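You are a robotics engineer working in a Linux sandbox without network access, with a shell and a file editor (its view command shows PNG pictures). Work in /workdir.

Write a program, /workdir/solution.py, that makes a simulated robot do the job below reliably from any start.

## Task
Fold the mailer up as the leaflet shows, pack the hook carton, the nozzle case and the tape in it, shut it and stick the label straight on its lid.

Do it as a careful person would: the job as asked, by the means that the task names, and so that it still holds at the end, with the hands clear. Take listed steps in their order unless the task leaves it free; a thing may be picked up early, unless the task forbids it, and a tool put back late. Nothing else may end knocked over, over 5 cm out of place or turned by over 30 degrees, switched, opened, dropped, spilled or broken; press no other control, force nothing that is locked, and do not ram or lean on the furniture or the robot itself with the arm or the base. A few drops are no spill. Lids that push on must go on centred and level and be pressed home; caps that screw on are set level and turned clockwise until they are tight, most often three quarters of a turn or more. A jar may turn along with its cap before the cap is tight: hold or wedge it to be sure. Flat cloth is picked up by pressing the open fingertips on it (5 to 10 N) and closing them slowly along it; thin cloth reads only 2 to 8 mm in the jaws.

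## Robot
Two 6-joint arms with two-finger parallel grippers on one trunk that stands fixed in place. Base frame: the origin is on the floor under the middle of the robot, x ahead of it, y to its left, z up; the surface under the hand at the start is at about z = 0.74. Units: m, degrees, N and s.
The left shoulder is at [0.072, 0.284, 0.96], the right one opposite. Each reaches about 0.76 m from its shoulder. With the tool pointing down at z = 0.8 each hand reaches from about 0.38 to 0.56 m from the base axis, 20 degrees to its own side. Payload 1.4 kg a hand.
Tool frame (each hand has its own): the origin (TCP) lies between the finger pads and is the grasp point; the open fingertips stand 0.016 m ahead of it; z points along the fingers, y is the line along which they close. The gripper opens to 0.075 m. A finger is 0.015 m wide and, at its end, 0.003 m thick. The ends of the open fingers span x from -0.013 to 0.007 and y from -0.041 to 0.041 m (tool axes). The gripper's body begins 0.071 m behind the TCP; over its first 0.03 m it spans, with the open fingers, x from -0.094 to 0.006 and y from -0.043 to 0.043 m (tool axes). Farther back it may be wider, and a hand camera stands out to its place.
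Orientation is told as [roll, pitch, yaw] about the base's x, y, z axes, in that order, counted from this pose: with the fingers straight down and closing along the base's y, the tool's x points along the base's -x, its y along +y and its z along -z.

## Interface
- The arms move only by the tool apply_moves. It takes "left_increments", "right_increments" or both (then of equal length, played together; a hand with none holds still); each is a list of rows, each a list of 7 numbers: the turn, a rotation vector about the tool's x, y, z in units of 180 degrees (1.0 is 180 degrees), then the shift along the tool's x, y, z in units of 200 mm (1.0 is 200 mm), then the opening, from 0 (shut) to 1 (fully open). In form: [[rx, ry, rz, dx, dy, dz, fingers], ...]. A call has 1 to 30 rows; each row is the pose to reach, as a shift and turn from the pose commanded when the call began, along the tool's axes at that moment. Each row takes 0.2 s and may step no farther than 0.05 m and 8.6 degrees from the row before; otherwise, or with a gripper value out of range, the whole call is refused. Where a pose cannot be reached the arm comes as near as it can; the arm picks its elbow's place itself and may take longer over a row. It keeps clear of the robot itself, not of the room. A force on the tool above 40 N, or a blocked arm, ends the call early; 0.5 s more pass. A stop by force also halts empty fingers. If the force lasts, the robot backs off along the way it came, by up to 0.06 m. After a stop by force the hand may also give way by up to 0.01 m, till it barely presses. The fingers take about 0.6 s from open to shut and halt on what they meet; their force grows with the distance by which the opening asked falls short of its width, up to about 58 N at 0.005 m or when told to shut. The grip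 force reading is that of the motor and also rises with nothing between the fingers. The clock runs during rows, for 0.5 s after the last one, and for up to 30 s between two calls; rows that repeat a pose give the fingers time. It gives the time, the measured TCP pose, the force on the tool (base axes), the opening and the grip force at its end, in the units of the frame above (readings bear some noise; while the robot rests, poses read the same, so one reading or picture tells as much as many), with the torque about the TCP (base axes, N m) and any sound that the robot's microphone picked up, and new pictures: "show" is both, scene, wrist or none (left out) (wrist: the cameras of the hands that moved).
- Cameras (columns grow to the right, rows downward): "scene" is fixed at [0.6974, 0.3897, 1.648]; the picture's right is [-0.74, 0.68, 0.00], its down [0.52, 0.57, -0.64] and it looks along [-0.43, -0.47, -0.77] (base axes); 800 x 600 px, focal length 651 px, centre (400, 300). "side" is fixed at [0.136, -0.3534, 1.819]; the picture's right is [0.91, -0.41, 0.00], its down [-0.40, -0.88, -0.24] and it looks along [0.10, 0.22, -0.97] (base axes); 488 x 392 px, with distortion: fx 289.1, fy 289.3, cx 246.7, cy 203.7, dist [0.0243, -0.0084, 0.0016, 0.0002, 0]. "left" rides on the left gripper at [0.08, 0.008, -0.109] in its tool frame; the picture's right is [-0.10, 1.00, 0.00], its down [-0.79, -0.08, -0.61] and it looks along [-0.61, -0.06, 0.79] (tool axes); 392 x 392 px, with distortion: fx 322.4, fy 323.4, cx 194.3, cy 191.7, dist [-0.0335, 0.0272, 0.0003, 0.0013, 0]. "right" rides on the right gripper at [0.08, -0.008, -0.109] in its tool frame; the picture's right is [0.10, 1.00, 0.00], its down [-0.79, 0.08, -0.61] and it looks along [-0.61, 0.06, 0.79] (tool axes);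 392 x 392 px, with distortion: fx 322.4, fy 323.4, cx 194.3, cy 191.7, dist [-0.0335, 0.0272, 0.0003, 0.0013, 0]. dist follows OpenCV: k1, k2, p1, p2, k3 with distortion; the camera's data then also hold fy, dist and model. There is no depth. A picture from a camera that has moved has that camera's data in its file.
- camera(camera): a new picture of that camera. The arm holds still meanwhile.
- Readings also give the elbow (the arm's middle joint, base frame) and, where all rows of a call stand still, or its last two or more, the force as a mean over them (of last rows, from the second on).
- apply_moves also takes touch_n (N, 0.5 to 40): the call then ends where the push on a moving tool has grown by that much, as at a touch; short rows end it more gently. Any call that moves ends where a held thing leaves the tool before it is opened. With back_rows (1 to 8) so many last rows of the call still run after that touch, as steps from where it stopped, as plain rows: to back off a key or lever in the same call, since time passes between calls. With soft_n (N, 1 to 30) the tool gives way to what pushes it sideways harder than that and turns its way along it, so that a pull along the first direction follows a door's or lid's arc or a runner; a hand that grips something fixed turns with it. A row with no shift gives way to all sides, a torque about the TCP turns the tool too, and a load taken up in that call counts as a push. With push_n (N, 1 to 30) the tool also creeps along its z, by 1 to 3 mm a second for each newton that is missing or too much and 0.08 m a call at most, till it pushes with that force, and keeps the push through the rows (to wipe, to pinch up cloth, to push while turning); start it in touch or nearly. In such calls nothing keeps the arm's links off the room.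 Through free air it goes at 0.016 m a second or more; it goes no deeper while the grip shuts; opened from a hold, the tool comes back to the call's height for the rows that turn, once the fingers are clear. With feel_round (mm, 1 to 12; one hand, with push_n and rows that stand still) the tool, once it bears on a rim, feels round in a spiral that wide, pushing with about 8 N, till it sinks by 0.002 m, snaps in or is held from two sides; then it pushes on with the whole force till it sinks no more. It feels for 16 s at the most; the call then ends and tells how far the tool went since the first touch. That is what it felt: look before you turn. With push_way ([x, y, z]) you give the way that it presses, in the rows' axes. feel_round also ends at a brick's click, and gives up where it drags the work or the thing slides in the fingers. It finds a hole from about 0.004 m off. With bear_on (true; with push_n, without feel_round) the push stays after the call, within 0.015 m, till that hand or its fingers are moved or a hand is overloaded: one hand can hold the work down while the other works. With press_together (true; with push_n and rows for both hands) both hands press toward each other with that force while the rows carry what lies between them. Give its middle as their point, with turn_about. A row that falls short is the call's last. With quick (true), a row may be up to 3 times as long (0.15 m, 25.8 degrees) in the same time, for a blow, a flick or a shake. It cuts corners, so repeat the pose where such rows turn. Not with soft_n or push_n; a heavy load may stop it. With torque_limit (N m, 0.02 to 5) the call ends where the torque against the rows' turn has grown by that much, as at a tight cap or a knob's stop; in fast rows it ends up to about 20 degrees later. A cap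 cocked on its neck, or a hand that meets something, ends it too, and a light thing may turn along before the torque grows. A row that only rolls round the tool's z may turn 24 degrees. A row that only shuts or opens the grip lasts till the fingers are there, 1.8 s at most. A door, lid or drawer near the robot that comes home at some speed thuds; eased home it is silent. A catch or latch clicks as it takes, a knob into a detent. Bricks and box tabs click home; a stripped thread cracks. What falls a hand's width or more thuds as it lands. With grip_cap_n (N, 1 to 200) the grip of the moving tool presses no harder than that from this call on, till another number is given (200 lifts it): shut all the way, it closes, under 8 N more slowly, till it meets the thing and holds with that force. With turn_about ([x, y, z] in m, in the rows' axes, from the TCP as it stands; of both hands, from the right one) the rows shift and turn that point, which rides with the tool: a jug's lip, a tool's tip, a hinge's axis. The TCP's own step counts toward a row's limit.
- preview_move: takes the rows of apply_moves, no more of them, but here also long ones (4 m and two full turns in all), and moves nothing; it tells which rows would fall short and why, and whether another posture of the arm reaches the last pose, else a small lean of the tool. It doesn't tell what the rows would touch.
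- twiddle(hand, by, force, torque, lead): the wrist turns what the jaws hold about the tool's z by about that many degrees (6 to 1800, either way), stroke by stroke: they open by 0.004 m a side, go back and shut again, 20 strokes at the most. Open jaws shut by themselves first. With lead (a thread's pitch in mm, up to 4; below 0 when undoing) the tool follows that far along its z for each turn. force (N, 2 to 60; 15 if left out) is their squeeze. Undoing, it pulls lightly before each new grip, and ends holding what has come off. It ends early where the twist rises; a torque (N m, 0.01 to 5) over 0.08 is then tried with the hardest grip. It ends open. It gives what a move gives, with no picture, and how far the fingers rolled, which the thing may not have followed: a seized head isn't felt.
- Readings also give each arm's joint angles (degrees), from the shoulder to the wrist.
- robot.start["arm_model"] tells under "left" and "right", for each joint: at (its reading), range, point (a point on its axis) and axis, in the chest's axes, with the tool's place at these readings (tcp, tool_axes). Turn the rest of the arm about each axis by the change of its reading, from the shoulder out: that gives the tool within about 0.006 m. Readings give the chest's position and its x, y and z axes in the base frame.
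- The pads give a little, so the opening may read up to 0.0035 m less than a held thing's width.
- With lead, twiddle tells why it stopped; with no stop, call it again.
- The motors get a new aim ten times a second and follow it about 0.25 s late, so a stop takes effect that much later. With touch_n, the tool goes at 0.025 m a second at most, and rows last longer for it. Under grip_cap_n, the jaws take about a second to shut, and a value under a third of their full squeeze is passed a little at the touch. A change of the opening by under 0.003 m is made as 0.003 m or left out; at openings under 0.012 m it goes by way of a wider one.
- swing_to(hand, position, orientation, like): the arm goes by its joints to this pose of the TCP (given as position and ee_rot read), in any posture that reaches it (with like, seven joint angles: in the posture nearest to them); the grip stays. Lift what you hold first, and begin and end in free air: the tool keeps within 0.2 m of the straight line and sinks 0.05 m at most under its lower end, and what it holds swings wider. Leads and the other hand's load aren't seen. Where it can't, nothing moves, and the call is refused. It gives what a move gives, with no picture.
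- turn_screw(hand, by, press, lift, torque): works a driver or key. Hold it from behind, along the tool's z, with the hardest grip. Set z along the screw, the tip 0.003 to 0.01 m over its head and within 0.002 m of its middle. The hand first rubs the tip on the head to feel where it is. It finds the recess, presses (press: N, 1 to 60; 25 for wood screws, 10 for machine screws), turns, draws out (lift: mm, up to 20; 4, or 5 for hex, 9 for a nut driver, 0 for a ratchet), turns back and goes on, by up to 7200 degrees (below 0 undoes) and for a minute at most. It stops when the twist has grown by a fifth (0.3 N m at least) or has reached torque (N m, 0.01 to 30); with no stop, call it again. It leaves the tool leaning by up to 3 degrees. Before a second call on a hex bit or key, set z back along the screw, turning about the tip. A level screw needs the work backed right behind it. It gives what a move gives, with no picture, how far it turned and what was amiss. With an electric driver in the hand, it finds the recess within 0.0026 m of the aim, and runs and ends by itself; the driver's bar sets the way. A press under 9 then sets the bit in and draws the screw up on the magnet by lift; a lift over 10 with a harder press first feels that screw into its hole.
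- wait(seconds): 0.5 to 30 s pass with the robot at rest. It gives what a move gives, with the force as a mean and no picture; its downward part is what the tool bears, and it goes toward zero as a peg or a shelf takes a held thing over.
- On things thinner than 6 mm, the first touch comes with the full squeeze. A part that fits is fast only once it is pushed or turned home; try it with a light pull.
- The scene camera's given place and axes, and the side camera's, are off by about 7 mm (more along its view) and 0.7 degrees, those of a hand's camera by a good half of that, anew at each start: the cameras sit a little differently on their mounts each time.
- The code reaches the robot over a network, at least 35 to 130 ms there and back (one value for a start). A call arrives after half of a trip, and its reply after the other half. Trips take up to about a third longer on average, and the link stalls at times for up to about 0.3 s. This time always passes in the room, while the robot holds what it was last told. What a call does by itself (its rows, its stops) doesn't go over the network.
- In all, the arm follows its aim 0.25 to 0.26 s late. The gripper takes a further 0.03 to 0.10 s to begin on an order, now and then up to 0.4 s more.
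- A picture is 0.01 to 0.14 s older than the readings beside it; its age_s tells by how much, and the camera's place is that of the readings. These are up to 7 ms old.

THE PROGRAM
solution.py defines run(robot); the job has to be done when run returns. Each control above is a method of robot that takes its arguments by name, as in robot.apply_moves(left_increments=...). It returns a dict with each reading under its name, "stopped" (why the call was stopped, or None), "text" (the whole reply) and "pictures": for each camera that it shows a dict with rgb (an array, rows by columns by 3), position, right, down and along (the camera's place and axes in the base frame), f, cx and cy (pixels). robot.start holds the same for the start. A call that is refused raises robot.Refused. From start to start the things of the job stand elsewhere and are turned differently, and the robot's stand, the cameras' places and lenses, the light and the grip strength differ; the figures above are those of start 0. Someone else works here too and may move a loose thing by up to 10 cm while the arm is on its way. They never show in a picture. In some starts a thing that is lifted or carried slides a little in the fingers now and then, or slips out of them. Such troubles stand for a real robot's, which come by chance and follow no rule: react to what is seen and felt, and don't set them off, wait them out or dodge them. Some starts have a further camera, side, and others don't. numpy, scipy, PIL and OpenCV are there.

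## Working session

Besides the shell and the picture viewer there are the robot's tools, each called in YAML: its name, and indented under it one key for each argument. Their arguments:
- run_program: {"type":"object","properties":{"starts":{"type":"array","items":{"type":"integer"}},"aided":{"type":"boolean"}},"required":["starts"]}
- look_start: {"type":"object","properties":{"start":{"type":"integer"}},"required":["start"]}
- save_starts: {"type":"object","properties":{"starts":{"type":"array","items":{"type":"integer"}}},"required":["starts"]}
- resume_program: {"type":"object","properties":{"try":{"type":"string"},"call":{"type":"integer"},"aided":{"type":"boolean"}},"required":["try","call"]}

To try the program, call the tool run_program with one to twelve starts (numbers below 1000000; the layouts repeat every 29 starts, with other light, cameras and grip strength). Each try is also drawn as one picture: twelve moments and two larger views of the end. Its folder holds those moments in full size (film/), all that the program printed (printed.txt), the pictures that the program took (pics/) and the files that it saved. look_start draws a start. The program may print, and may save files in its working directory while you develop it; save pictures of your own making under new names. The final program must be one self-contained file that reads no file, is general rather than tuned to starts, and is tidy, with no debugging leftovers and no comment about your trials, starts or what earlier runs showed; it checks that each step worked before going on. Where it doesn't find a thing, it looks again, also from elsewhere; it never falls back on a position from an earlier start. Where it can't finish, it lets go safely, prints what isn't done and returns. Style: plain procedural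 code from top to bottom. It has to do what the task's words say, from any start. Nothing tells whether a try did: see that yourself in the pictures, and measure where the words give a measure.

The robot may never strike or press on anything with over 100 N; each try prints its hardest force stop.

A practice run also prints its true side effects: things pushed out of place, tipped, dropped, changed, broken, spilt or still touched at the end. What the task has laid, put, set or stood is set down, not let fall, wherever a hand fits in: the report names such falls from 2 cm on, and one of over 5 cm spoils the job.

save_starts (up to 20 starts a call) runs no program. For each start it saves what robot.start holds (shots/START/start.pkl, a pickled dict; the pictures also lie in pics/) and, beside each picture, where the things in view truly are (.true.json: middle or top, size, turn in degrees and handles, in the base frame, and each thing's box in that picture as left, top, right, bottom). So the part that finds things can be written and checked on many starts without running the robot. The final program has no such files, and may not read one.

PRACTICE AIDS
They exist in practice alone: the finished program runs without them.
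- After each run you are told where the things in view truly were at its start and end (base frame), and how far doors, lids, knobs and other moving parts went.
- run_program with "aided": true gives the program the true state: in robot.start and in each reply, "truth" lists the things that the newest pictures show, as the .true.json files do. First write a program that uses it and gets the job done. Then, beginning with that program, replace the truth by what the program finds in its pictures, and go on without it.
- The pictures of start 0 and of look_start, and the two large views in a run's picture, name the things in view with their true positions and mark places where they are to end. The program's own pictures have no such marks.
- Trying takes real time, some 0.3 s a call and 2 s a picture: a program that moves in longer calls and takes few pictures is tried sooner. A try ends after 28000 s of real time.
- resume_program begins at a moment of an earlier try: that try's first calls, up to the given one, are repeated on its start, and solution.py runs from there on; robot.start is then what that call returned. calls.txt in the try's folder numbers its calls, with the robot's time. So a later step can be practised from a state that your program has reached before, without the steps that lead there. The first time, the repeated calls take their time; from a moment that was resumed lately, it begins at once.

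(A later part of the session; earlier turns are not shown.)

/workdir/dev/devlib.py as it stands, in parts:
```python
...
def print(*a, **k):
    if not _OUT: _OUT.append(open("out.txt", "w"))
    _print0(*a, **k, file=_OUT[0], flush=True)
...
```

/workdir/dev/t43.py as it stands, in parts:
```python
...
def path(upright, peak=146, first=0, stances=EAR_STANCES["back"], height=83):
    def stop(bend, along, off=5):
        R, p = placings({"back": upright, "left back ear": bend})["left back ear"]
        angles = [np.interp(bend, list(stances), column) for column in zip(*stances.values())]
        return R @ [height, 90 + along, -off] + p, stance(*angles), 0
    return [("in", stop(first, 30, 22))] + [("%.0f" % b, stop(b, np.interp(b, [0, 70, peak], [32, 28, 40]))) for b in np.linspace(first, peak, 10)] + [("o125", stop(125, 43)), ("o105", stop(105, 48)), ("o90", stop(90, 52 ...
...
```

run_program:
  starts: [1062,1081,247,248,249,250,251,252,253,254,255,256]

```text
start 1062: the program ran to its end; ended at 977 s after 702 calls; force stops 0; side effects: none; picture: runs/175_start1062/film.png
truly, at the start (base frame, m): mailer middle [0.365, 0.036, 0.741], turned -95.0 degrees; hook carton middle [0.368, -0.311, 0.752], turned 99.0 degrees; mailer inside top [0.369, 0.036, 0.743], turned -95.0 degrees; nozzle case middle [0.447, -0.304, 0.752], turned 89.0 degrees; tape middle [0.527, -0.296, 0.752], turned -85.0 degrees; label middle [0.45, 0.412, 0.815], turned -84.0 degrees; mailer front wall middle [0.279, 0.043, 0.741], turned to 0.0 degrees (shut 90.0, open 0.0); mailer left front ear middle [0.29, 0.156, 0.741], turned to -0.0 degrees (shut 90.0, open 0.0); mailer left outer wall middle [0.375, 0.161, 0.741], turned to -0.0 degrees (shut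 90.0, open 0.0); order tray middle [0.447, -0.304, 0.746], turned 95.0 degrees; mailer right inner wall middle [0.349, -0.16, 0.741], turned to 0.0 degrees (shut 90.0, open 0.0); mailer left wall top middle [0.378, 0.197, 0.741], turned to 0.0 degrees (shut 90.0, open 0.0); mailer right wall top middle [0.351, -0.125, 0.741], turned to 0.0 degrees (shut 90.0, open 0.0); mailer left back ear middle [0.459, 0.142, 0.741], turned to 0.0 degrees (shut 90.0, open 0.0); mailer back wall middle [0.451, 0.029, 0.741], turned to -0.0 degrees (shut 90.0, open 0.0); mailer left inner wall middle [0.381, 0.232, 0.741], turned to 0.0 degrees (shut 90.0, open 0.0)
truly, at the end (base frame, m): label middle [0.418, -0.029, 0.806], turned -106.0 degrees; order tray middle [0.447, -0.304, 0.746], turned 95.0 degrees; mailer right wall top middle [0.397, -0.098, 0.807], turned to 80.9 degrees (shut 90.0, open 0.0); mailer right outer wall middle [0.396, -0.101, 0.774], turned to 89.6 degrees (shut 90.0, open 0.0); mailer right inner wall middle [0.398, -0.094, 0.776], turned to 98.4 degrees (shut 90.0, open 0.0); mailer right lid wing middle [0.401, -0.091, 0.78], turned to 89.1 degrees (shut 90.0, open 0.0)
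truly, parts that move: mailer front wall turns from 90 (shut) to 0 (open) degrees: 0 at the start, -0.1 to 112.9 on the way, 89.3 at the end; mailer left front ear turns from 90 (shut) to 0 (open) degrees: -0 at the start, -0 to 141.7 on the way, 89.5 at the end; mailer left outer wall turns from 90 (shut) to 0 (open) degrees: -0 at the start, -0 to 91.5 on the way, 89.6 at the end; mailer right inner wall turns from 90 (shut) to 0 (open) degrees: 0 at the start, -0.1 to 110.6 on the way, 98.4 at the end; mailer left wall top turns from 90 (shut) to 0 (open) degrees: 0 at the start, 0 to 98.9 on the way, 81.9 at the end; mailer right wall top turns from 90 (shut) to 0 (open) degrees: 0 at the start, 0 to 99 on the way, 80.9 at the end; mailer left back ear turns from 90 (shut) to 0 (open) degrees: 0 at the start, -1.2 to 135.5 on the way, 89.5 at the end; mailer back wall turns from 90 (shut) to 0 (open) degrees: -0 at the start, -0 to 139.5 on the way, 91.1 at the end
The mailer is folded, packed, shut and labelled.

start 1081: the program ran to its end; ended at 1004 s after 716 calls; force stops 0; side effects: none; picture: runs/175_start1081/film.png
truly, at the start (base frame, m): mailer middle [0.373, -0.129, 0.741], turned -108.0 degrees; hook carton middle [0.55, -0.492, 0.752], turned -124.0 degrees; mailer inside top [0.377, -0.13, 0.743], turned -108.0 degrees; nozzle case middle [0.487, -0.443, 0.752], turned -134.0 degrees; tape middle [0.424, -0.394, 0.752], turned 52.0 degrees; label middle [0.407, 0.303, 0.815], turned -76.0 degrees; mailer left front ear middle [0.326, 0.005, 0.741], turned to -0.0 degrees (shut 90.0, open 0.0); mailer front wall middle [0.291, -0.103, 0.741], turned to 0.0 degrees (shut 90.0, open 0.0); mailer left outer wall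 middle [0.411, -0.009, 0.741], turned to -0.0 degrees (shut 90.0, open 0.0); mailer left wall top middle [0.422, 0.025, 0.741], turned to 0.0 degrees (shut 90.0, open 0.0); mailer left inner wall middle [0.432, 0.059, 0.741], turned to 0.0 degrees (shut 90.0, open 0.0); mailer right front ear middle [0.257, -0.212, 0.741], turned to -0.0 degrees (shut 90.0, open 0.0); mailer left back ear middle [0.488, -0.046, 0.741], turned to 0.0 degrees (shut 90.0, open 0.0); mailer back wall middle [0.455, -0.155, 0.741], turned to -0.0 degrees (shut 90.0, open 0.0); mailer right outer wall middle [0.335, -0.249, 0.741], turned to -0.0 degrees (shut 90.0, open 0.0); mailer right inner wall middle [0.313, -0.317, 0.741], turned to 0.0 degrees (shut 90.0, open 0.0)
truly, at the end (base frame, m): label middle [0.415, -0.103, 0.806], turned -106.0 degrees; label feeder middle [0.445, 0.312, 0.777], turned -76.0 degrees; mailer right wall top middle [0.395, -0.171, 0.807], turned to 82.8 degrees (shut 90.0, open 0.0); order tray middle [0.487, -0.443, 0.746], turned -128.0 degrees; mailer right outer wall middle [0.394, -0.174, 0.774], turned to 89.6 degrees (shut 90.0, open 0.0); mailer right inner wall middle [0.396, -0.168, 0.775], turned to 96.5 degrees (shut 90.0, open 0.0); mailer right lid wing middle [0.398, -0.164, 0.78], turned to 89.1 degrees (shut 90.0, open 0.0)
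truly, parts that move: mailer left front ear turns from 90 (shut) to 0 (open) degrees: -0 at the start, -0 to 140.6 on the way, 89.5 at the end; mailer front wall turns from 90 (shut) to 0 (open) degrees: 0 at the start, -0.1 to 112.9 on the way, 89.3 at the end; mailer left outer wall turns from 90 (shut) to 0 (open) degrees: -0 at the start, -0 to 92.4 on the way, 89.6 at the end; mailer left wall top turns from 90 (shut) to 0 (open) degrees: 0 at the start, 0 to 99 on the way, 81.3 at the end; mailer left inner wall turns from 90 (shut) to 0 (open) degrees: 0 at the start, 0 to 111.5 on the way, 98 at the end; mailer right front ear turns from 90 (shut) to 0 (open) degrees: -0 at the start, -0 to 139.7 on the way, 89.5 at the end; mailer left back ear turns from 90 (shut) to 0 (open) degrees: 0 at the start, 0 to 134.8 on the way, 89.5 at the end; mailer back wall turns from 90 (shut) to 0 (open) degrees: -0 at the start, -0 to 138.8 on the way, 91.1 at the end
The mailer is folded, packed, shut and labelled.

start 247: the program ran to its end; ended at 1002 s after 700 calls; force stops 1, the hardest at 40 N; side effects: none; picture: runs/175_start247/film.png
truly, at the start (base frame, m): mailer middle [0.354, -0.126, 0.741], turned -102.0 degrees; hook carton middle [0.456, -0.382, 0.752], turned 104.0 degrees; mailer inside top [0.358, -0.127, 0.743], turned -102.0 degrees; nozzle case middle [0.535, -0.368, 0.752], turned 94.0 degrees; tape middle [0.614, -0.354, 0.752], turned -80.0 degrees; label middle [0.442, 0.261, 0.815], turned -93.0 degrees; mailer left front ear middle [0.294, 0.003, 0.741], turned to -0.0 degrees (shut 90.0, open 0.0); mailer front wall middle [0.27, -0.109, 0.741], turned to 0.0 degrees (shut 90.0, open 0.0); mailer left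 outer wall middle [0.38, -0.003, 0.741], turned to -0.0 degrees (shut 90.0, open 0.0); mailer left wall top middle [0.387, 0.032, 0.741], turned to 0.0 degrees (shut 90.0, open 0.0); mailer left inner wall middle [0.394, 0.067, 0.741], turned to 0.0 degrees (shut 90.0, open 0.0); mailer right outer wall middle [0.328, -0.25, 0.741], turned to -0.0 degrees (shut 90.0, open 0.0); mailer right wall top middle [0.321, -0.285, 0.741], turned to 0.0 degrees (shut 90.0, open 0.0); mailer right inner wall middle [0.314, -0.319, 0.741], turned to 0.0 degrees (shut 90.0, open 0.0); mailer left back ear middle [0.461, -0.032, 0.741], turned to 0.0 degrees (shut 90.0, open 0.0); mailer right front ear middle [0.247, -0.22, 0.741], turned to -0.0 degrees (shut 90.0, open 0.0)
truly, at the end (base frame, m): label middle [0.42, -0.094, 0.806], turned -106.0 degrees; mailer right wall top middle [0.4, -0.163, 0.807], turned to 85.1 degrees (shut 90.0, open 0.0); mailer right outer wall middle [0.399, -0.167, 0.774], turned to 89.6 degrees (shut 90.0, open 0.0); mailer right inner wall middle [0.401, -0.16, 0.775], turned to 94.3 degrees (shut 90.0, open 0.0); mailer right lid wing middle [0.404, -0.156, 0.78], turned to 89.2 degrees (shut 90.0, open 0.0); order tray middle [0.535, -0.368, 0.746], turned 100.0 degrees; mailer lid middle [0.425, -0.077, 0.804], turned to 91.5 degrees (shut 90.0, open 0.0); mailer front wall middle [0.372, -0.062, 0.774], turned to 89.3 degrees (shut 90.0, open 0.0); mailer back wall middle [0.476, -0.091, 0.774], turned to 91.1 degrees (shut 90.0, open 0.0); mailer left wall top middle [0.449, 0.01, 0.807], turned to 80.8 degrees (shut 90.0, open 0.0)
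truly, parts that move: mailer left front ear turns from 90 (shut) to 0 (open) degrees: -0 at the start, -0 to 145.2 on the way, 89.5 at the end; mailer front wall turns from 90 (shut) to 0 (open) degrees: 0 at the start, -0.3 to 113.3 on the way, 89.3 at the end; mailer left outer wall turns from 90 (shut) to 0 (open) degrees: -0 at the start, -0 to 94.1 on the way, 89.6 at the end; mailer left wall top turns from 90 (shut) to 0 (open) degrees: 0 at the start, 0 to 98.6 on the way, 80.8 at the end; mailer left inner wall turns from 90 (shut) to 0 (open) degrees: 0 at the start, 0 to 111.3 on the way, 98.5 at the end; mailer right outer wall turns from 90 (shut) to 0 (open) degrees: -0 at the start, -0 to 91.9 on the way, 89.6 at the end; mailer right wall top turns from 90 (shut) to 0 (open) degrees: 0 at the start, -0.1 to 98.6 on the way, 85.1 at the end; mailer right inner wall turns from 90 (shut) to 0 (open) degrees: 0 at the start, -0.1 to 105.5 on the way, 94.3 at the end
The mailer is folded, packed, shut and labelled.

start 248: the program ran to its end; ended at 967 s after 694 calls; force stops 1, the hardest at 40 N; side effects: none; picture: runs/175_start248/film.png
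truly, at the start (base frame, m): mailer middle [0.472, 0.001, 0.741], turned -95.0 degrees; hook carton middle [0.502, -0.283, 0.752], turned 1.0 degrees; mailer inside top [0.476, 0.0, 0.743], turned -95.0 degrees; nozzle case middle [0.498, -0.363, 0.752], turned -9.0 degrees; tape middle [0.494, -0.443, 0.752], turned 177.0 degrees; label middle [0.538, 0.352, 0.815], turned -83.0 degrees; mailer front wall middle [0.387, 0.007, 0.741], turned to 0.0 degrees (shut 90.0, open 0.0); mailer left front ear middle [0.397, 0.121, 0.741], turned to -0.0 degrees (shut 90.0, open 0.0); mailer right front ear middle [0.379, -0.106, 0.741], turned to -0.0 degrees (shut 90.0, open 0.0); mailer left outer wall middle [0.483, 0.126, 0.741], turned to -0.0 degrees (shut 90.0, open 0.0); mailer left wall top middle [0.485, 0.162, 0.741], turned to 0.0 degrees (shut 90.0, open 0.0); mailer left inner wall middle [0.488, 0.197, 0.741], turned to 0.0 degrees (shut 90.0, open 0.0); order tray middle [0.498, -0.363, 0.746], turned -3.0 degrees; mailer right outer wall middle [0.462, -0.125, 0.741], turned to -0.0 degrees (shut 90.0, open 0.0); mailer left back ear middle [0.566, 0.107, 0.741], turned to 0.0 degrees (shut 90.0, open 0.0); mailer right wall top middle [0.46, -0.161, 0.741], turned to 0.0 degrees (shut 90.0, open 0.0)
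truly, at the end (base frame, m): label middle [0.411, -0.068, 0.806], turned -107.0 degrees; order tray middle [0.498, -0.363, 0.746], turned -3.0 degrees; mailer right wall top middle [0.388, -0.134, 0.807], turned to 82.6 degrees (shut 90.0, open 0.0); mailer right outer wall middle [0.387, -0.137, 0.774], turned to 89.6 degrees (shut 90.0, open 0.0); mailer right inner wall middle [0.39, -0.131, 0.775], turned to 96.7 degrees (shut 90.0, open 0.0); mailer lid middle [0.415, -0.048, 0.804], turned to 91.5 degrees (shut 90.0, open 0.0); mailer front wall middle [0.363, -0.032, 0.774], turned to 89.3 degrees (shut 90.0, open 0.0); mailer back wall middle [0.466, -0.063, 0.774], turned to 91.1 degrees (shut 90.0, open 0.0)
truly, parts that move: mailer front wall turns from 90 (shut) to 0 (open) degrees: 0 at the start, -0.1 to 113.1 on the way, 89.3 at the end; mailer left front ear turns from 90 (shut) to 0 (open) degrees: -0 at the start, -0 to 140.3 on the way, 89.5 at the end; mailer right front ear turns from 90 (shut) to 0 (open) degrees: -0 at the start, -0 to 140.5 on the way, 89.5 at the end; mailer left outer wall turns from 90 (shut) to 0 (open) degrees: -0 at the start, -0 to 92.9 on the way, 89.6 at the end; mailer left wall top turns from 90 (shut) to 0 (open) degrees: 0 at the start, 0 to 98.8 on the way, 80.6 at the end; mailer left inner wall turns from 90 (shut) to 0 (open) degrees: 0 at the start, 0 to 106.7 on the way, 98.6 at the end; mailer right outer wall turns from 90 (shut) to 0 (open) degrees: -0 at the start, -0 to 92.2 on the way, 89.6 at the end; mailer left back ear turns from 90 (shut) to 0 (open) degrees: 0 at the start, 0 to 136.1 on the way, 89.5 at the end
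The mailer is folded, packed, shut and labelled.

start 249: the program ran to its end; ended at 972 s after 679 calls; force stops 0; side effects: none; picture: runs/175_start249/film.png
truly, at the start (base frame, m): mailer middle [0.383, 0.092, 0.741], turned -96.0 degrees; hook carton middle [0.351, -0.219, 0.752], turned 39.0 degrees; mailer inside top [0.387, 0.092, 0.743], turned -96.0 degrees; nozzle case middle [0.397, -0.285, 0.752], turned 29.0 degrees; tape middle [0.442, -0.351, 0.752], turned -145.0 degrees; label middle [0.445, 0.464, 0.815], turned -111.0 degrees; mailer front wall middle [0.297, 0.102, 0.741], turned to 0.0 degrees (shut 90.0, open 0.0); mailer right front ear middle [0.285, -0.012, 0.741], turned to -0.0 degrees (shut 90.0, open 0.0); mailer right outer wall middle [0.369, -0.033, 0.741], turned to -0.0 degrees (shut 90.0, open 0.0); mailer left front ear middle [0.311, 0.215, 0.741], turned to -0.0 degrees (shut 90.0, open 0.0); mailer right inner wall middle [0.361, -0.104, 0.741], turned to 0.0 degrees (shut 90.0, open 0.0); mailer right wall top middle [0.365, -0.069, 0.741], turned to 0.0 degrees (shut 90.0, open 0.0); mailer left outer wall middle [0.397, 0.217, 0.741], turned to -0.0 degrees (shut 90.0, open 0.0); mailer back wall middle [0.469, 0.082, 0.741], turned to -0.0 degrees (shut 90.0, open 0.0); mailer right back ear middle [0.455, -0.031, 0.741], turned to 0.0 degrees (shut 90.0, open 0.0); mailer left wall top middle [0.401, 0.253, 0.741], turned to 0.0 degrees (shut 90.0, open 0.0)
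truly, at the end (base frame, m): label middle [0.405, -0.038, 0.806], turned -106.0 degrees; order tray middle [0.397, -0.285, 0.746], turned 35.0 degrees; mailer right wall top middle [0.385, -0.107, 0.807], turned to 83.8 degrees (shut 90.0, open 0.0); mailer right outer wall middle [0.384, -0.11, 0.774], turned to 89.6 degrees (shut 90.0, open 0.0); mailer right inner wall middle [0.386, -0.103, 0.775], turned to 95.5 degrees (shut 90.0, open 0.0); mailer lid middle [0.411, -0.02, 0.804], turned to 91.5 degrees (shut 90.0, open 0.0); mailer front wall middle [0.358, -0.005, 0.774], turned to 89.3 degrees (shut 90.0, open 0.0)
truly, parts that move: mailer front wall turns from 90 (shut) to 0 (open) degrees: 0 at the start, -0.4 to 112 on the way, 89.3 at the end; mailer right front ear turns from 90 (shut) to 0 (open) degrees: -0 at the start, -0 to 136.6 on the way, 89.5 at the end; mailer right outer wall turns from 90 (shut) to 0 (open) degrees: -0 at the start, -0 to 90.4 on the way, 89.6 at the end; mailer left front ear turns from 90 (shut) to 0 (open) degrees: -0 at the start, -0 to 142.8 on the way, 89.5 at the end; mailer right inner wall turns from 90 (shut) to 0 (open) degrees: 0 at the start, 0 to 111 on the way, 95.5 at the end; mailer right wall top turns from 90 (shut) to 0 (open) degrees: 0 at the start, 0 to 99.2 on the way, 83.8 at the end; mailer left outer wall turns from 90 (shut) to 0 (open) degrees: -0 at the start, -0 to 90.5 on the way, 89.6 at the end; mailer back wall turns from 90 (shut) to 0 (open) degrees: -0 at the start, -0 to 139 on the way, 91.1 at the end
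The mailer is folded, packed, shut and labelled.

start 250: the program ran to its end; ended at 969 s after 674 calls; force stops 0; side effects: none; picture: runs/175_start250/film.png
truly, at the start (base frame, m): mailer middle [0.365, 0.036, 0.741], turned -95.0 degrees; hook carton middle [0.368, -0.311, 0.752], turned 99.0 degrees; mailer inside top [0.369, 0.036, 0.743], turned -95.0 degrees; nozzle case middle [0.447, -0.304, 0.752], turned 89.0 degrees; tape middle [0.527, -0.296, 0.752], turned -85.0 degrees; label middle [0.45, 0.412, 0.815], turned -84.0 degrees; mailer right inner wall middle [0.349, -0.16, 0.741], turned to 0.0 degrees (shut 90.0, open 0.0); mailer right wall top middle [0.351, -0.125, 0.741], turned to 0.0 degrees (shut 90.0, open 0.0); mailer front wall middle [0.279, 0.043, 0.741], turned to 0.0 degrees (shut 90.0, open 0.0); mailer right outer wall middle [0.354, -0.09, 0.741], turned to -0.0 degrees (shut 90.0, open 0.0); mailer left front ear middle [0.29, 0.156, 0.741], turned to -0.0 degrees (shut 90.0, open 0.0); order tray middle [0.447, -0.304, 0.746], turned 95.0 degrees; mailer right front ear middle [0.271, -0.07, 0.741], turned to -0.0 degrees (shut 90.0, open 0.0); mailer right back ear middle [0.44, -0.085, 0.741], turned to 0.0 degrees (shut 90.0, open 0.0); mailer left outer wall middle [0.375, 0.161, 0.741], turned to -0.0 degrees (shut 90.0, open 0.0); mailer left wall top middle [0.378, 0.197, 0.741], turned to 0.0 degrees (shut 90.0, open 0.0)
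truly, at the end (base frame, m): label middle [0.42, -0.03, 0.806], turned -106.0 degrees; order tray middle [0.447, -0.304, 0.746], turned 95.0 degrees; mailer right wall top middle [0.4, -0.098, 0.807], turned to 81.1 degrees (shut 90.0, open 0.0); mailer right outer wall middle [0.399, -0.101, 0.774], turned to 89.6 degrees (shut 90.0, open 0.0); mailer right inner wall middle [0.401, -0.094, 0.776], turned to 98.2 degrees (shut 90.0, open 0.0); mailer lid middle [0.426, -0.012, 0.804], turned to 91.5 degrees (shut 90.0, open 0.0); mailer front wall middle [0.373, 0.004, 0.774], turned to 89.3 degrees (shut 90.0, open 0.0)
truly, parts that move: mailer right inner wall turns from 90 (shut) to 0 (open) degrees: 0 at the start, -0.1 to 107.6 on the way, 98.2 at the end; mailer right wall top turns from 90 (shut) to 0 (open) degrees: 0 at the start, -0.1 to 98.8 on the way, 81.1 at the end; mailer front wall turns from 90 (shut) to 0 (open) degrees: 0 at the start, 0 to 113.1 on the way, 89.3 at the end; mailer right outer wall turns from 90 (shut) to 0 (open) degrees: -0 at the start, -0 to 90.6 on the way, 89.6 at the end; mailer left front ear turns from 90 (shut) to 0 (open) degrees: -0 at the start, -0 to 141.8 on the way, 89.5 at the end; mailer right front ear turns from 90 (shut) to 0 (open) degrees: -0 at the start, -0 to 139.6 on the way, 89.5 at the end; mailer right back ear turns from 90 (shut) to 0 (open) degrees: 0 at the start, -12.2 to 136.3 on the way, 89.5 at the end; mailer left outer wall turns from 90 (shut) to 0 (open) degrees: -0 at the start, -0 to 90.4 on the way, 89.6 at the end
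The mailer is folded, packed, shut and labelled.

start 251: the program ran to its end; ended at 1018 s after 692 calls; force stops 0; side effects: none; picture: runs/175_start251/film.png
truly, at the start (base frame, m): mailer middle [0.329, 0.043, 0.741], turned -76.0 degrees; hook carton middle [0.501, -0.29, 0.752], turned -64.0 degrees; mailer inside top [0.333, 0.044, 0.743], turned -76.0 degrees; nozzle case middle [0.427, -0.32, 0.752], turned -74.0 degrees; tape middle [0.353, -0.35, 0.752], turned 112.0 degrees; label middle [0.382, 0.388, 0.815], turned -98.0 degrees; mailer left outer wall middle [0.299, 0.165, 0.741], turned to -0.0 degrees (shut 90.0, open 0.0); mailer front wall middle [0.246, 0.022, 0.741], turned to 0.0 degrees (shut 90.0, open 0.0); mailer back wall middle [0.414, 0.064, 0.741], turned to -0.0 degrees (shut 90.0, open 0.0); mailer left front ear middle [0.219, 0.133, 0.741], turned to -0.0 degrees (shut 90.0, open 0.0); mailer left back ear middle [0.384, 0.174, 0.741], turned to 0.0 degrees (shut 90.0, open 0.0); mailer left wall top middle [0.29, 0.2, 0.741], turned to 0.0 degrees (shut 90.0, open 0.0); mailer left inner wall middle [0.282, 0.234, 0.741], turned to 0.0 degrees (shut 90.0, open 0.0); mailer left lid wing middle [0.47, 0.188, 0.741], turned to 0.0 degrees (shut 90.0, open 0.0); mailer lid middle [0.496, 0.085, 0.741], turned to -0.0 degrees (shut 90.0, open 0.0); mailer right outer wall middle [0.36, -0.079, 0.741], turned to -0.0 degrees (shut 90.0, open 0.0)
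truly, at the end (base frame, m): label middle [0.407, -0.037, 0.806], turned -107.0 degrees; order tray middle [0.427, -0.32, 0.746], turned -68.0 degrees; mailer right wall top middle [0.387, -0.106, 0.807], turned to 81.4 degrees (shut 90.0, open 0.0); mailer right outer wall middle [0.386, -0.109, 0.774], turned to 89.6 degrees (shut 90.0, open 0.0); mailer right inner wall middle [0.388, -0.102, 0.776], turned to 97.9 degrees (shut 90.0, open 0.0); mailer lid middle [0.412, -0.019, 0.804], turned to 91.5 degrees (shut 90.0, open 0.0); mailer front wall middle [0.359, -0.004, 0.774], turned to 89.3 degrees (shut 90.0, open 0.0); mailer back wall middle [0.463, -0.033, 0.774], turned to 91.1 degrees (shut 90.0, open 0.0)
truly, parts that move: mailer left outer wall turns from 90 (shut) to 0 (open) degrees: -0 at the start, -0 to 90.5 on the way, 89.6 at the end; mailer front wall turns from 90 (shut) to 0 (open) degrees: 0 at the start, -0.1 to 113.7 on the way, 89.3 at the end; mailer back wall turns from 90 (shut) to 0 (open) degrees: -0 at the start, -0 to 138.7 on the way, 91.1 at the end; mailer left front ear turns from 90 (shut) to 0 (open) degrees: -0 at the start, -0 to 140.1 on the way, 89.5 at the end; mailer left back ear turns from 90 (shut) to 0 (open) degrees: 0 at the start, 0 to 134.2 on the way, 89.5 at the end; mailer left wall top turns from 90 (shut) to 0 (open) degrees: 0 at the start, 0 to 99.1 on the way, 80.8 at the end; mailer left inner wall turns from 90 (shut) to 0 (open) degrees: 0 at the start, 0 to 107.7 on the way, 98.4 at the end; mailer left lid wing turns from 90 (shut) to 0 (open) degrees: 0 at the start, 0 to 159.3 on the way, 89.1 at the end
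The mailer is folded, packed, shut and labelled.

start 252: the program ran to its end; ended at 983 s after 692 calls; force stops 0; side effects: none; picture: runs/175_start252/film.png
truly, at the start (base frame, m): mailer middle [0.327, -0.063, 0.741], turned -77.0 degrees; hook carton middle [0.44, -0.4, 0.752], turned -91.0 degrees; mailer inside top [0.331, -0.062, 0.743], turned -77.0 degrees; nozzle case middle [0.36, -0.393, 0.752], turned -101.0 degrees; tape middle [0.281, -0.386, 0.752], turned 85.0 degrees; label middle [0.33, 0.31, 0.815], turned -101.0 degrees; mailer front wall middle [0.243, -0.083, 0.741], turned to 0.0 degrees (shut 90.0, open 0.0); mailer left front ear middle [0.218, 0.028, 0.741], turned to -0.0 degrees (shut 90.0, open 0.0); mailer right front ear middle [0.271, -0.193, 0.741], turned to -0.0 degrees (shut 90.0, open 0.0); mailer right inner wall middle [0.373, -0.255, 0.741], turned to 0.0 degrees (shut 90.0, open 0.0); mailer left outer wall middle [0.298, 0.06, 0.741], turned to -0.0 degrees (shut 90.0, open 0.0); mailer right wall top middle [0.365, -0.22, 0.741], turned to 0.0 degrees (shut 90.0, open 0.0); mailer right outer wall middle [0.356, -0.185, 0.741], turned to -0.0 degrees (shut 90.0, open 0.0); mailer left wall top middle [0.289, 0.095, 0.741], turned to 0.0 degrees (shut 90.0, open 0.0); mailer back wall middle [0.411, -0.043, 0.741], turned to -0.0 degrees (shut 90.0, open 0.0); order tray middle [0.36, -0.393, 0.746], turned -95.0 degrees
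truly, at the end (base frame, m): label middle [0.4, -0.091, 0.806], turned -108.0 degrees; order tray middle [0.36, -0.393, 0.746], turned -95.0 degrees; mailer right wall top middle [0.38, -0.159, 0.807], turned to 81.3 degrees (shut 90.0, open 0.0); mailer right outer wall middle [0.379, -0.162, 0.774], turned to 89.6 degrees (shut 90.0, open 0.0); mailer right inner wall middle [0.382, -0.155, 0.776], turned to 98.0 degrees (shut 90.0, open 0.0); mailer right lid wing middle [0.384, -0.15, 0.78], turned to 92.2 degrees (shut 90.0, open 0.0); mailer lid middle [0.407, -0.072, 0.804], turned to 91.4 degrees (shut 90.0, open 0.0); mailer front wall middle [0.355, -0.056, 0.774], turned to 89.3 degrees (shut 90.0, open 0.0); mailer back wall middle [0.458, -0.088, 0.774], turned to 91.1 degrees (shut 90.0, open 0.0); mailer left wall top middle [0.433, 0.014, 0.807], turned to 82.2 degrees (shut 90.0, open 0.0)
truly, parts that move: mailer front wall turns from 90 (shut) to 0 (open) degrees: 0 at the start, -0.2 to 114.3 on the way, 89.3 at the end; mailer left front ear turns from 90 (shut) to 0 (open) degrees: -0 at the start, -0 to 141.1 on the way, 89.5 at the end; mailer right front ear turns from 90 (shut) to 0 (open) degrees: -0 at the start, -0 to 141.9 on the way, 89.5 at the end; mailer right inner wall turns from 90 (shut) to 0 (open) degrees: 0 at the start, -0.1 to 107.3 on the way, 98 at the end; mailer left outer wall turns from 90 (shut) to 0 (open) degrees: -0 at the start, -0 to 92.5 on the way, 89.6 at the end; mailer right wall top turns from 90 (shut) to 0 (open) degrees: 0 at the start, -0.1 to 99 on the way, 81.3 at the end; mailer right outer wall turns from 90 (shut) to 0 (open) degrees: -0 at the start, -0 to 90.4 on the way, 89.6 at the end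; mailer left wall top turns from 90 (shut) to 0 (open) degrees: 0 at the start, 0 to 99.2 on the way, 82.2 at the end
The mailer is folded, packed, shut and labelled.

start 253: the program ran to its end; ended at 909 s after 650 calls; force stops 1, the hardest at 40 N; side effects: none; picture: runs/175_start253/film.png
truly, at the start (base frame, m): mailer middle [0.261, -0.103, 0.741], turned -90.0 degrees; hook carton middle [0.291, -0.421, 0.752], turned 118.0 degrees; mailer inside top [0.265, -0.103, 0.743], turned -90.0 degrees; nozzle case middle [0.364, -0.388, 0.752], turned 108.0 degrees; tape middle [0.437, -0.355, 0.752], turned -66.0 degrees; label middle [0.33, 0.307, 0.815], turned -122.0 degrees; mailer left outer wall middle [0.26, 0.023, 0.741], turned to -0.0 degrees (shut 90.0, open 0.0); mailer left wall top middle [0.26, 0.058, 0.741], turned to 0.0 degrees (shut 90.0, open 0.0); mailer right inner wall middle [0.262, -0.301, 0.741], turned to 0.0 degrees (shut 90.0, open 0.0); mailer left back ear middle [0.345, 0.011, 0.741], turned to 0.0 degrees (shut 90.0, open 0.0); mailer left front ear middle [0.175, 0.01, 0.741], turned to -0.0 degrees (shut 90.0, open 0.0); mailer right wall top middle [0.262, -0.265, 0.741], turned to 0.0 degrees (shut 90.0, open 0.0); mailer left inner wall middle [0.26, 0.094, 0.741], turned to 0.0 degrees (shut 90.0, open 0.0); order tray middle [0.364, -0.388, 0.746], turned 114.0 degrees; mailer back wall middle [0.348, -0.103, 0.741], turned to -0.0 degrees (shut 90.0, open 0.0); mailer front wall middle [0.175, -0.104, 0.741], turned to 0.0 degrees (shut 90.0, open 0.0)
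truly, at the end (base frame, m): label middle [0.41, -0.103, 0.806], turned -105.0 degrees; order tray middle [0.364, -0.388, 0.746], turned 114.0 degrees; label feeder middle [0.363, 0.287, 0.777], turned -123.0 degrees; mailer right wall top middle [0.39, -0.171, 0.807], turned to 84.0 degrees (shut 90.0, open 0.0); mailer right outer wall middle [0.389, -0.174, 0.774], turned to 89.6 degrees (shut 90.0, open 0.0); mailer right inner wall middle [0.391, -0.167, 0.775], turned to 95.3 degrees (shut 90.0, open 0.0); mailer right lid wing middle [0.393, -0.164, 0.78], turned to 89.1 degrees (shut 90.0, open 0.0); mailer lid middle [0.415, -0.084, 0.804], turned to 91.4 degrees (shut 90.0, open 0.0); mailer front wall middle [0.362, -0.069, 0.774], turned to 89.3 degrees (shut 90.0, open 0.0); mailer tuck flap middle [0.365, -0.07, 0.773], turned to 88.2 degrees (shut 90.0, open 0.0); mailer back wall middle [0.466, -0.098, 0.774], turned to 91.1 degrees (shut 90.0, open 0.0); mailer left wall top middle [0.439, 0.003, 0.807], turned to 81.0 degrees (shut 90.0, open 0.0); mailer left lid wing middle [0.438, -0.005, 0.78], turned to 89.1 degrees (shut 90.0, open 0.0)
truly, parts that move: mailer left outer wall turns from 90 (shut) to 0 (open) degrees: -0 at the start, -0 to 92.7 on the way, 89.6 at the end; mailer left wall top turns from 90 (shut) to 0 (open) degrees: 0 at the start, 0 to 98.9 on the way, 81 at the end; mailer right inner wall turns from 90 (shut) to 0 (open) degrees: 0 at the start, 0 to 110 on the way, 95.3 at the end; mailer left back ear turns from 90 (shut) to 0 (open) degrees: 0 at the start, -1.1 to 134.3 on the way, 89.5 at the end; mailer left front ear turns from 90 (shut) to 0 (open) degrees: -0 at the start, -0.2 to 142 on the way, 89.5 at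 the end; mailer right wall top turns from 90 (shut) to 0 (open) degrees: 0 at the start, -0.1 to 98.9 on the way, 84 at the end; mailer left inner wall turns from 90 (shut) to 0 (open) degrees: 0 at the start, -0.1 to 109.1 on the way, 98.3 at the end; mailer back wall turns from 90 (shut) to 0 (open) degrees: -0 at the start, -0 to 139.6 on the way, 91.1 at the end
The mailer is folded, packed, shut and labelled.

start 254: the program ran to its end; ended at 922 s after 669 calls; force stops 0; side effects: none; picture: runs/175_start254/film.png
truly, at the start (base frame, m): mailer middle [0.434, 0.075, 0.741], turned -85.0 degrees; hook carton middle [0.64, -0.216, 0.752], turned -39.0 degrees; mailer inside top [0.438, 0.075, 0.743], turned -85.0 degrees; nozzle case middle [0.585, -0.275, 0.752], turned -49.0 degrees; tape middle [0.53, -0.333, 0.752], turned 137.0 degrees; label middle [0.414, 0.471, 0.815], turned -95.0 degrees; label feeder middle [0.451, 0.468, 0.777], turned -95.0 degrees; mailer left inner wall middle [0.418, 0.271, 0.741], turned to 0.0 degrees (shut 90.0, open 0.0); mailer left wall top middle [0.421, 0.236, 0.741], turned to 0.0 degrees (shut 90.0, open 0.0); mailer left front ear middle [0.34, 0.181, 0.741], turned to -0.0 degrees (shut 90.0, open 0.0); mailer left outer wall middle [0.423, 0.2, 0.741], turned to -0.0 degrees (shut 90.0, open 0.0); mailer left back ear middle [0.509, 0.195, 0.741], turned to 0.0 degrees (shut 90.0, open 0.0)
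truly, at the end (base frame, m): label middle [0.416, -0.03, 0.806], turned -106.0 degrees; label feeder middle [0.453, 0.469, 0.777], turned -96.0 degrees; mailer right wall top middle [0.394, -0.099, 0.807], turned to 81.8 degrees (shut 90.0, open 0.0); mailer right outer wall middle [0.393, -0.102, 0.774], turned to 89.6 degrees (shut 90.0, open 0.0); mailer right inner wall middle [0.395, -0.095, 0.776], turned to 97.5 degrees (shut 90.0, open 0.0); mailer left wall top middle [0.446, 0.074, 0.807], turned to 82.3 degrees (shut 90.0, open 0.0); order tray middle [0.585, -0.275, 0.746], turned -43.0 degrees; mailer left outer wall middle [0.447, 0.077, 0.774], turned to 89.6 degrees (shut 90.0, open 0.0); mailer left inner wall middle [0.445, 0.07, 0.775], turned to 97.0 degrees (shut 90.0, open 0.0); mailer left lid wing middle [0.445, 0.066, 0.78], turned to 89.1 degrees (shut 90.0, open 0.0); mailer lid middle [0.421, -0.013, 0.804], turned to 91.5 degrees (shut 90.0, open 0.0); mailer front wall middle [0.368, 0.003, 0.774], turned to 89.3 degrees (shut 90.0, open 0.0); mailer back wall middle [0.471, -0.028, 0.774], turned to 91.1 degrees (shut 90.0, open 0.0)
truly, parts that move: mailer left inner wall turns from 90 (shut) to 0 (open) degrees: 0 at the start, 0 to 110.8 on the way, 97 at the end; mailer left wall top turns from 90 (shut) to 0 (open) degrees: 0 at the start, 0 to 98.9 on the way, 82.3 at the end; mailer left front ear turns from 90 (shut) to 0 (open) degrees: -0 at the start, -0 to 142.9 on the way, 89.5 at the end; mailer left outer wall turns from 90 (shut) to 0 (open) degrees: -0 at the start, -0 to 90.4 on the way, 89.6 at the end; mailer left back ear turns from 90 (shut) to 0 (open) degrees: 0 at the start, 0 to 135.1 on the way, 89.5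 at the end; mailer right inner wall turns from 90 (shut) to 0 (open) degrees: 0 at the start, 0 to 109.7 on the way, 97.5 at the end; mailer front wall turns from 90 (shut) to 0 (open) degrees: 0 at the start, -0.2 to 113.1 on the way, 89.3 at the end; mailer right wall top turns from 90 (shut) to 0 (open) degrees: 0 at the start, 0 to 99 on the way, 81.8 at the end
The mailer is folded, packed, shut and labelled.

start 255: the program ran to its end; ended at 941 s after 637 calls; force stops 0; side effects: none; picture: runs/175_start255/film.png
truly, at the start (base frame, m): mailer middle [0.306, 0.07, 0.741], turned -89.0 degrees; hook carton middle [0.439, -0.322, 0.752], turned 88.0 degrees; mailer inside top [0.31, 0.07, 0.743], turned -89.0 degrees; nozzle case middle [0.518, -0.33, 0.752], turned 78.0 degrees; tape middle [0.598, -0.338, 0.752], turned -96.0 degrees; label middle [0.335, 0.407, 0.815], turned -71.0 degrees; mailer back wall middle [0.393, 0.071, 0.741], turned to -0.0 degrees (shut 90.0, open 0.0); mailer left outer wall middle [0.303, 0.196, 0.741], turned to -0.0 degrees (shut 90.0, open 0.0); mailer front wall middle [0.22, 0.068, 0.741], turned to 0.0 degrees (shut 90.0, open 0.0); mailer left back ear middle [0.389, 0.185, 0.741], turned to 0.0 degrees (shut 90.0, open 0.0); mailer left front ear middle [0.218, 0.182, 0.741], turned to -0.0 degrees (shut 90.0, open 0.0); mailer left wall top middle [0.303, 0.231, 0.741], turned to 0.0 degrees (shut 90.0, open 0.0); mailer right outer wall middle [0.309, -0.056, 0.741], turned to -0.0 degrees (shut 90.0, open 0.0); mailer lid middle [0.477, 0.073, 0.741], turned to -0.0 degrees (shut 90.0, open 0.0); mailer right back ear middle [0.393, -0.042, 0.741], turned to 0.0 degrees (shut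 90.0, open 0.0); mailer left inner wall middle [0.302, 0.267, 0.741], turned to 0.0 degrees (shut 90.0, open 0.0)
truly, at the end (base frame, m): label middle [0.416, -0.041, 0.806], turned -107.0 degrees; order tray middle [0.518, -0.33, 0.746], turned 84.0 degrees; mailer right wall top middle [0.395, -0.109, 0.807], turned to 82.9 degrees (shut 90.0, open 0.0); mailer right outer wall middle [0.394, -0.112, 0.774], turned to 89.6 degrees (shut 90.0, open 0.0); mailer right inner wall middle [0.396, -0.106, 0.775], turned to 96.4 degrees (shut 90.0, open 0.0); mailer lid middle [0.422, -0.023, 0.804], turned to 91.5 degrees (shut 90.0, open 0.0); mailer front wall middle [0.37, -0.007, 0.774], turned to 89.3 degrees (shut 90.0, open 0.0); label feeder middle [0.37, 0.42, 0.777], turned -72.0 degrees
truly, parts that move: mailer back wall turns from 90 (shut) to 0 (open) degrees: -0 at the start, -0 to 138.7 on the way, 91.1 at the end; mailer left outer wall turns from 90 (shut) to 0 (open) degrees: -0 at the start, -0 to 90.5 on the way, 89.6 at the end; mailer front wall turns from 90 (shut) to 0 (open) degrees: 0 at the start, -0.5 to 112.7 on the way, 89.3 at the end; mailer left back ear turns from 90 (shut) to 0 (open) degrees: 0 at the start, 0 to 138.5 on the way, 89.5 at the end; mailer left front ear turns from 90 (shut) to 0 (open) degrees: -0 at the start, -0 to 144.9 on the way, 89.5 at the end; mailer left wall top turns from 90 (shut) to 0 (open) degrees: 0 at the start, 0 to 99 on the way, 81.5 at the end; mailer right outer wall turns from 90 (shut) to 0 (open) degrees: -0 at the start, -0 to 90.5 on the way, 89.6 at the end; mailer lid turns from 90 (shut) to 0 (open) degrees: -0 at the start, -39.9 to 91.5 on the way, 91.5 at the end
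The mailer is folded, packed, shut and labelled.

start 256: the program ran to its end; ended at 951 s after 687 calls; force stops 0; side effects: none; picture: runs/175_start256/film.png
truly, at the start (base frame, m): mailer middle [0.354, -0.053, 0.741], turned -110.0 degrees; hook carton middle [0.34, -0.386, 0.752], turned 97.0 degrees; mailer inside top [0.358, -0.055, 0.743], turned -110.0 degrees; nozzle case middle [0.42, -0.382, 0.752], turned 87.0 degrees; tape middle [0.5, -0.378, 0.752], turned -87.0 degrees; label middle [0.428, 0.386, 0.815], turned -114.0 degrees; mailer front wall middle [0.273, -0.024, 0.741], turned to 0.0 degrees (shut 90.0, open 0.0); mailer left front ear middle [0.312, 0.082, 0.741], turned to -0.0 degrees (shut 90.0, open 0.0); mailer right front ear middle [0.235, -0.132, 0.741], turned to -0.0 degrees (shut 90.0, open 0.0); mailer left outer wall middle [0.396, 0.065, 0.741], turned to -0.0 degrees (shut 90.0, open 0.0); mailer left wall top middle [0.409, 0.099, 0.741], turned to 0.0 degrees (shut 90.0, open 0.0); mailer right outer wall middle [0.311, -0.172, 0.741], turned to -0.0 degrees (shut 90.0, open 0.0); mailer back wall middle [0.436, -0.083, 0.741], turned to -0.0 degrees (shut 90.0, open 0.0); mailer right inner wall middle [0.288, -0.239, 0.741], turned to 0.0 degrees (shut 90.0, open 0.0); mailer left inner wall middle [0.42, 0.132, 0.741], turned to 0.0 degrees (shut 90.0, open 0.0); mailer left back ear middle [0.472, 0.025, 0.741], turned to 0.0 degrees (shut 90.0, open 0.0)
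truly, at the end (base frame, m): label middle [0.421, -0.062, 0.806], turned -106.0 degrees; order tray middle [0.42, -0.382, 0.746], turned 93.0 degrees; mailer right wall top middle [0.401, -0.129, 0.807], turned to 81.9 degrees (shut 90.0, open 0.0); mailer right outer wall middle [0.4, -0.132, 0.774], turned to 89.6 degrees (shut 90.0, open 0.0); mailer right inner wall middle [0.402, -0.125, 0.776], turned to 97.4 degrees (shut 90.0, open 0.0); mailer right lid wing middle [0.404, -0.121, 0.78], turned to 89.1 degrees (shut 90.0, open 0.0); label feeder middle [0.463, 0.372, 0.777], turned -114.0 degrees; mailer lid middle [0.425, -0.042, 0.804], turned to 91.5 degrees (shut 90.0, open 0.0); mailer front wall middle [0.373, -0.027, 0.774], turned to 89.3 degrees (shut 90.0, open 0.0); mailer back wall middle [0.476, -0.056, 0.774], turned to 91.1 degrees (shut 90.0, open 0.0)
truly, parts that move: mailer front wall turns from 90 (shut) to 0 (open) degrees: 0 at the start, -0.1 to 112.6 on the way, 89.3 at the end; mailer left front ear turns from 90 (shut) to 0 (open) degrees: -0 at the start, -0 to 140.1 on the way, 89.5 at the end; mailer right front ear turns from 90 (shut) to 0 (open) degrees: -0 at the start, -0 to 140.5 on the way, 89.5 at the end; mailer left outer wall turns from 90 (shut) to 0 (open) degrees: -0 at the start, -0 to 91.6 on the way, 89.6 at the end; mailer left wall top turns from 90 (shut) to 0 (open) degrees: 0 at the start, 0 to 98.9 on the way, 80.8 at the end; mailer right outer wall turns from 90 (shut) to 0 (open) degrees: -0 at the start, -0 to 90.4 on the way, 89.6 at the end; mailer back wall turns from 90 (shut) to 0 (open) degrees: -0 at the start, -0 to 138.7 on the way, 91.1 at the end; mailer right inner wall turns from 90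 (shut) to 0 (open) degrees: 0 at the start, -0.1 to 108.6 on the way, 97.4 at the end
The mailer is folded, packed, shut and labelled.
```

```bash
cd /workdir && cmp solution.py runs/175_start256/solution.py && echo same-as-run && cat > dev/ends.py <<'EOF'
import glob, os, cv2, numpy as np, sys, json
ends, packed = [], []
for d in sorted(glob.glob('/workdir/runs/%s_start*' % sys.argv[1])):
    names = sorted([n[:-4] for n in os.listdir(d + '/pics') if n.endswith('right.png')], key=lambda n: int(n.split('_')[0]))
    def tile(n):
        im = np.ascontiguousarray(cv2.resize(cv2.imread(d + '/pics/' + n + '.png')[::-1, ::-1][40:380, 26:366], (380, 380)))
        cv2.putText(im, d.split('start')[1] + ' ' + n, (3, 16), 0, 0.55, (0, 0, 255), 2); return im
    def goods(n):
        j = json.load(open(d + '/pics/' + n + '.json')) if os.path.exists(d + '/pics/' + n + '.json') else None
        if not j or j['position'][1] < -0.2: return -1
        h = cv2.cvtColor(cv2.imread(d + '/pics/' + n + '.png'), cv2.COLOR_BGR2HSV).astype(int)
        s = (h[..., 1] > 90) & (h[..., 2] > 50)
        return min((s & (abs(h[..., 0] - c) < w)).sum() for c, w in ((25, 4), (55, 15), (108, 10)))
    ends.append(tile(names[-1])); packed.append(tile(max(names[len(names) // 2:], key=goods)))
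for f, ims in (('a', ends), ('b', packed)):
    cv2.imwrite('/workdir/v/%s.png' % f, np.vstack([np.hstack(ims[i:i + 4]) for i in range(0, 12, 4)]))
EOF
python3 dev/ends.py 175; grep -n "open(\|pickle\|imwrite\|imread\|truth\|#dev" solution.py; grep -n "print(" solution.py; grep -n -i "#.*\(trial\|start [0-9]\|run [0-9]\|earlier run\)" solution.py; python3 - <<'EOF'
import ast,re
s=open('/workdir/solution.py').read(); t=ast.parse(s)
names=[n.name for n in t.body if isinstance(n,(ast.FunctionDef,ast.ClassDef))]+[x.id for n in t.body if isinstance(n,ast.Assign) for g in n.targets for x in ast.walk(g) if isinstance(x,ast.Name)]
print("unused:",[n for n in names if len(re.findall(r'\b%s\b'%n,s))<2 and n!='run'])
EOF
```

```text
same-as-run
2167:            print("The %s hand could not be taken clear." % hand)
2180:            print("Stopped: %s. Not done: %s." % (reason, ", ".join(name for _, name in steps[index:])))
2182:    print("The mailer is folded, packed, shut and labelled.")
unused: []
```

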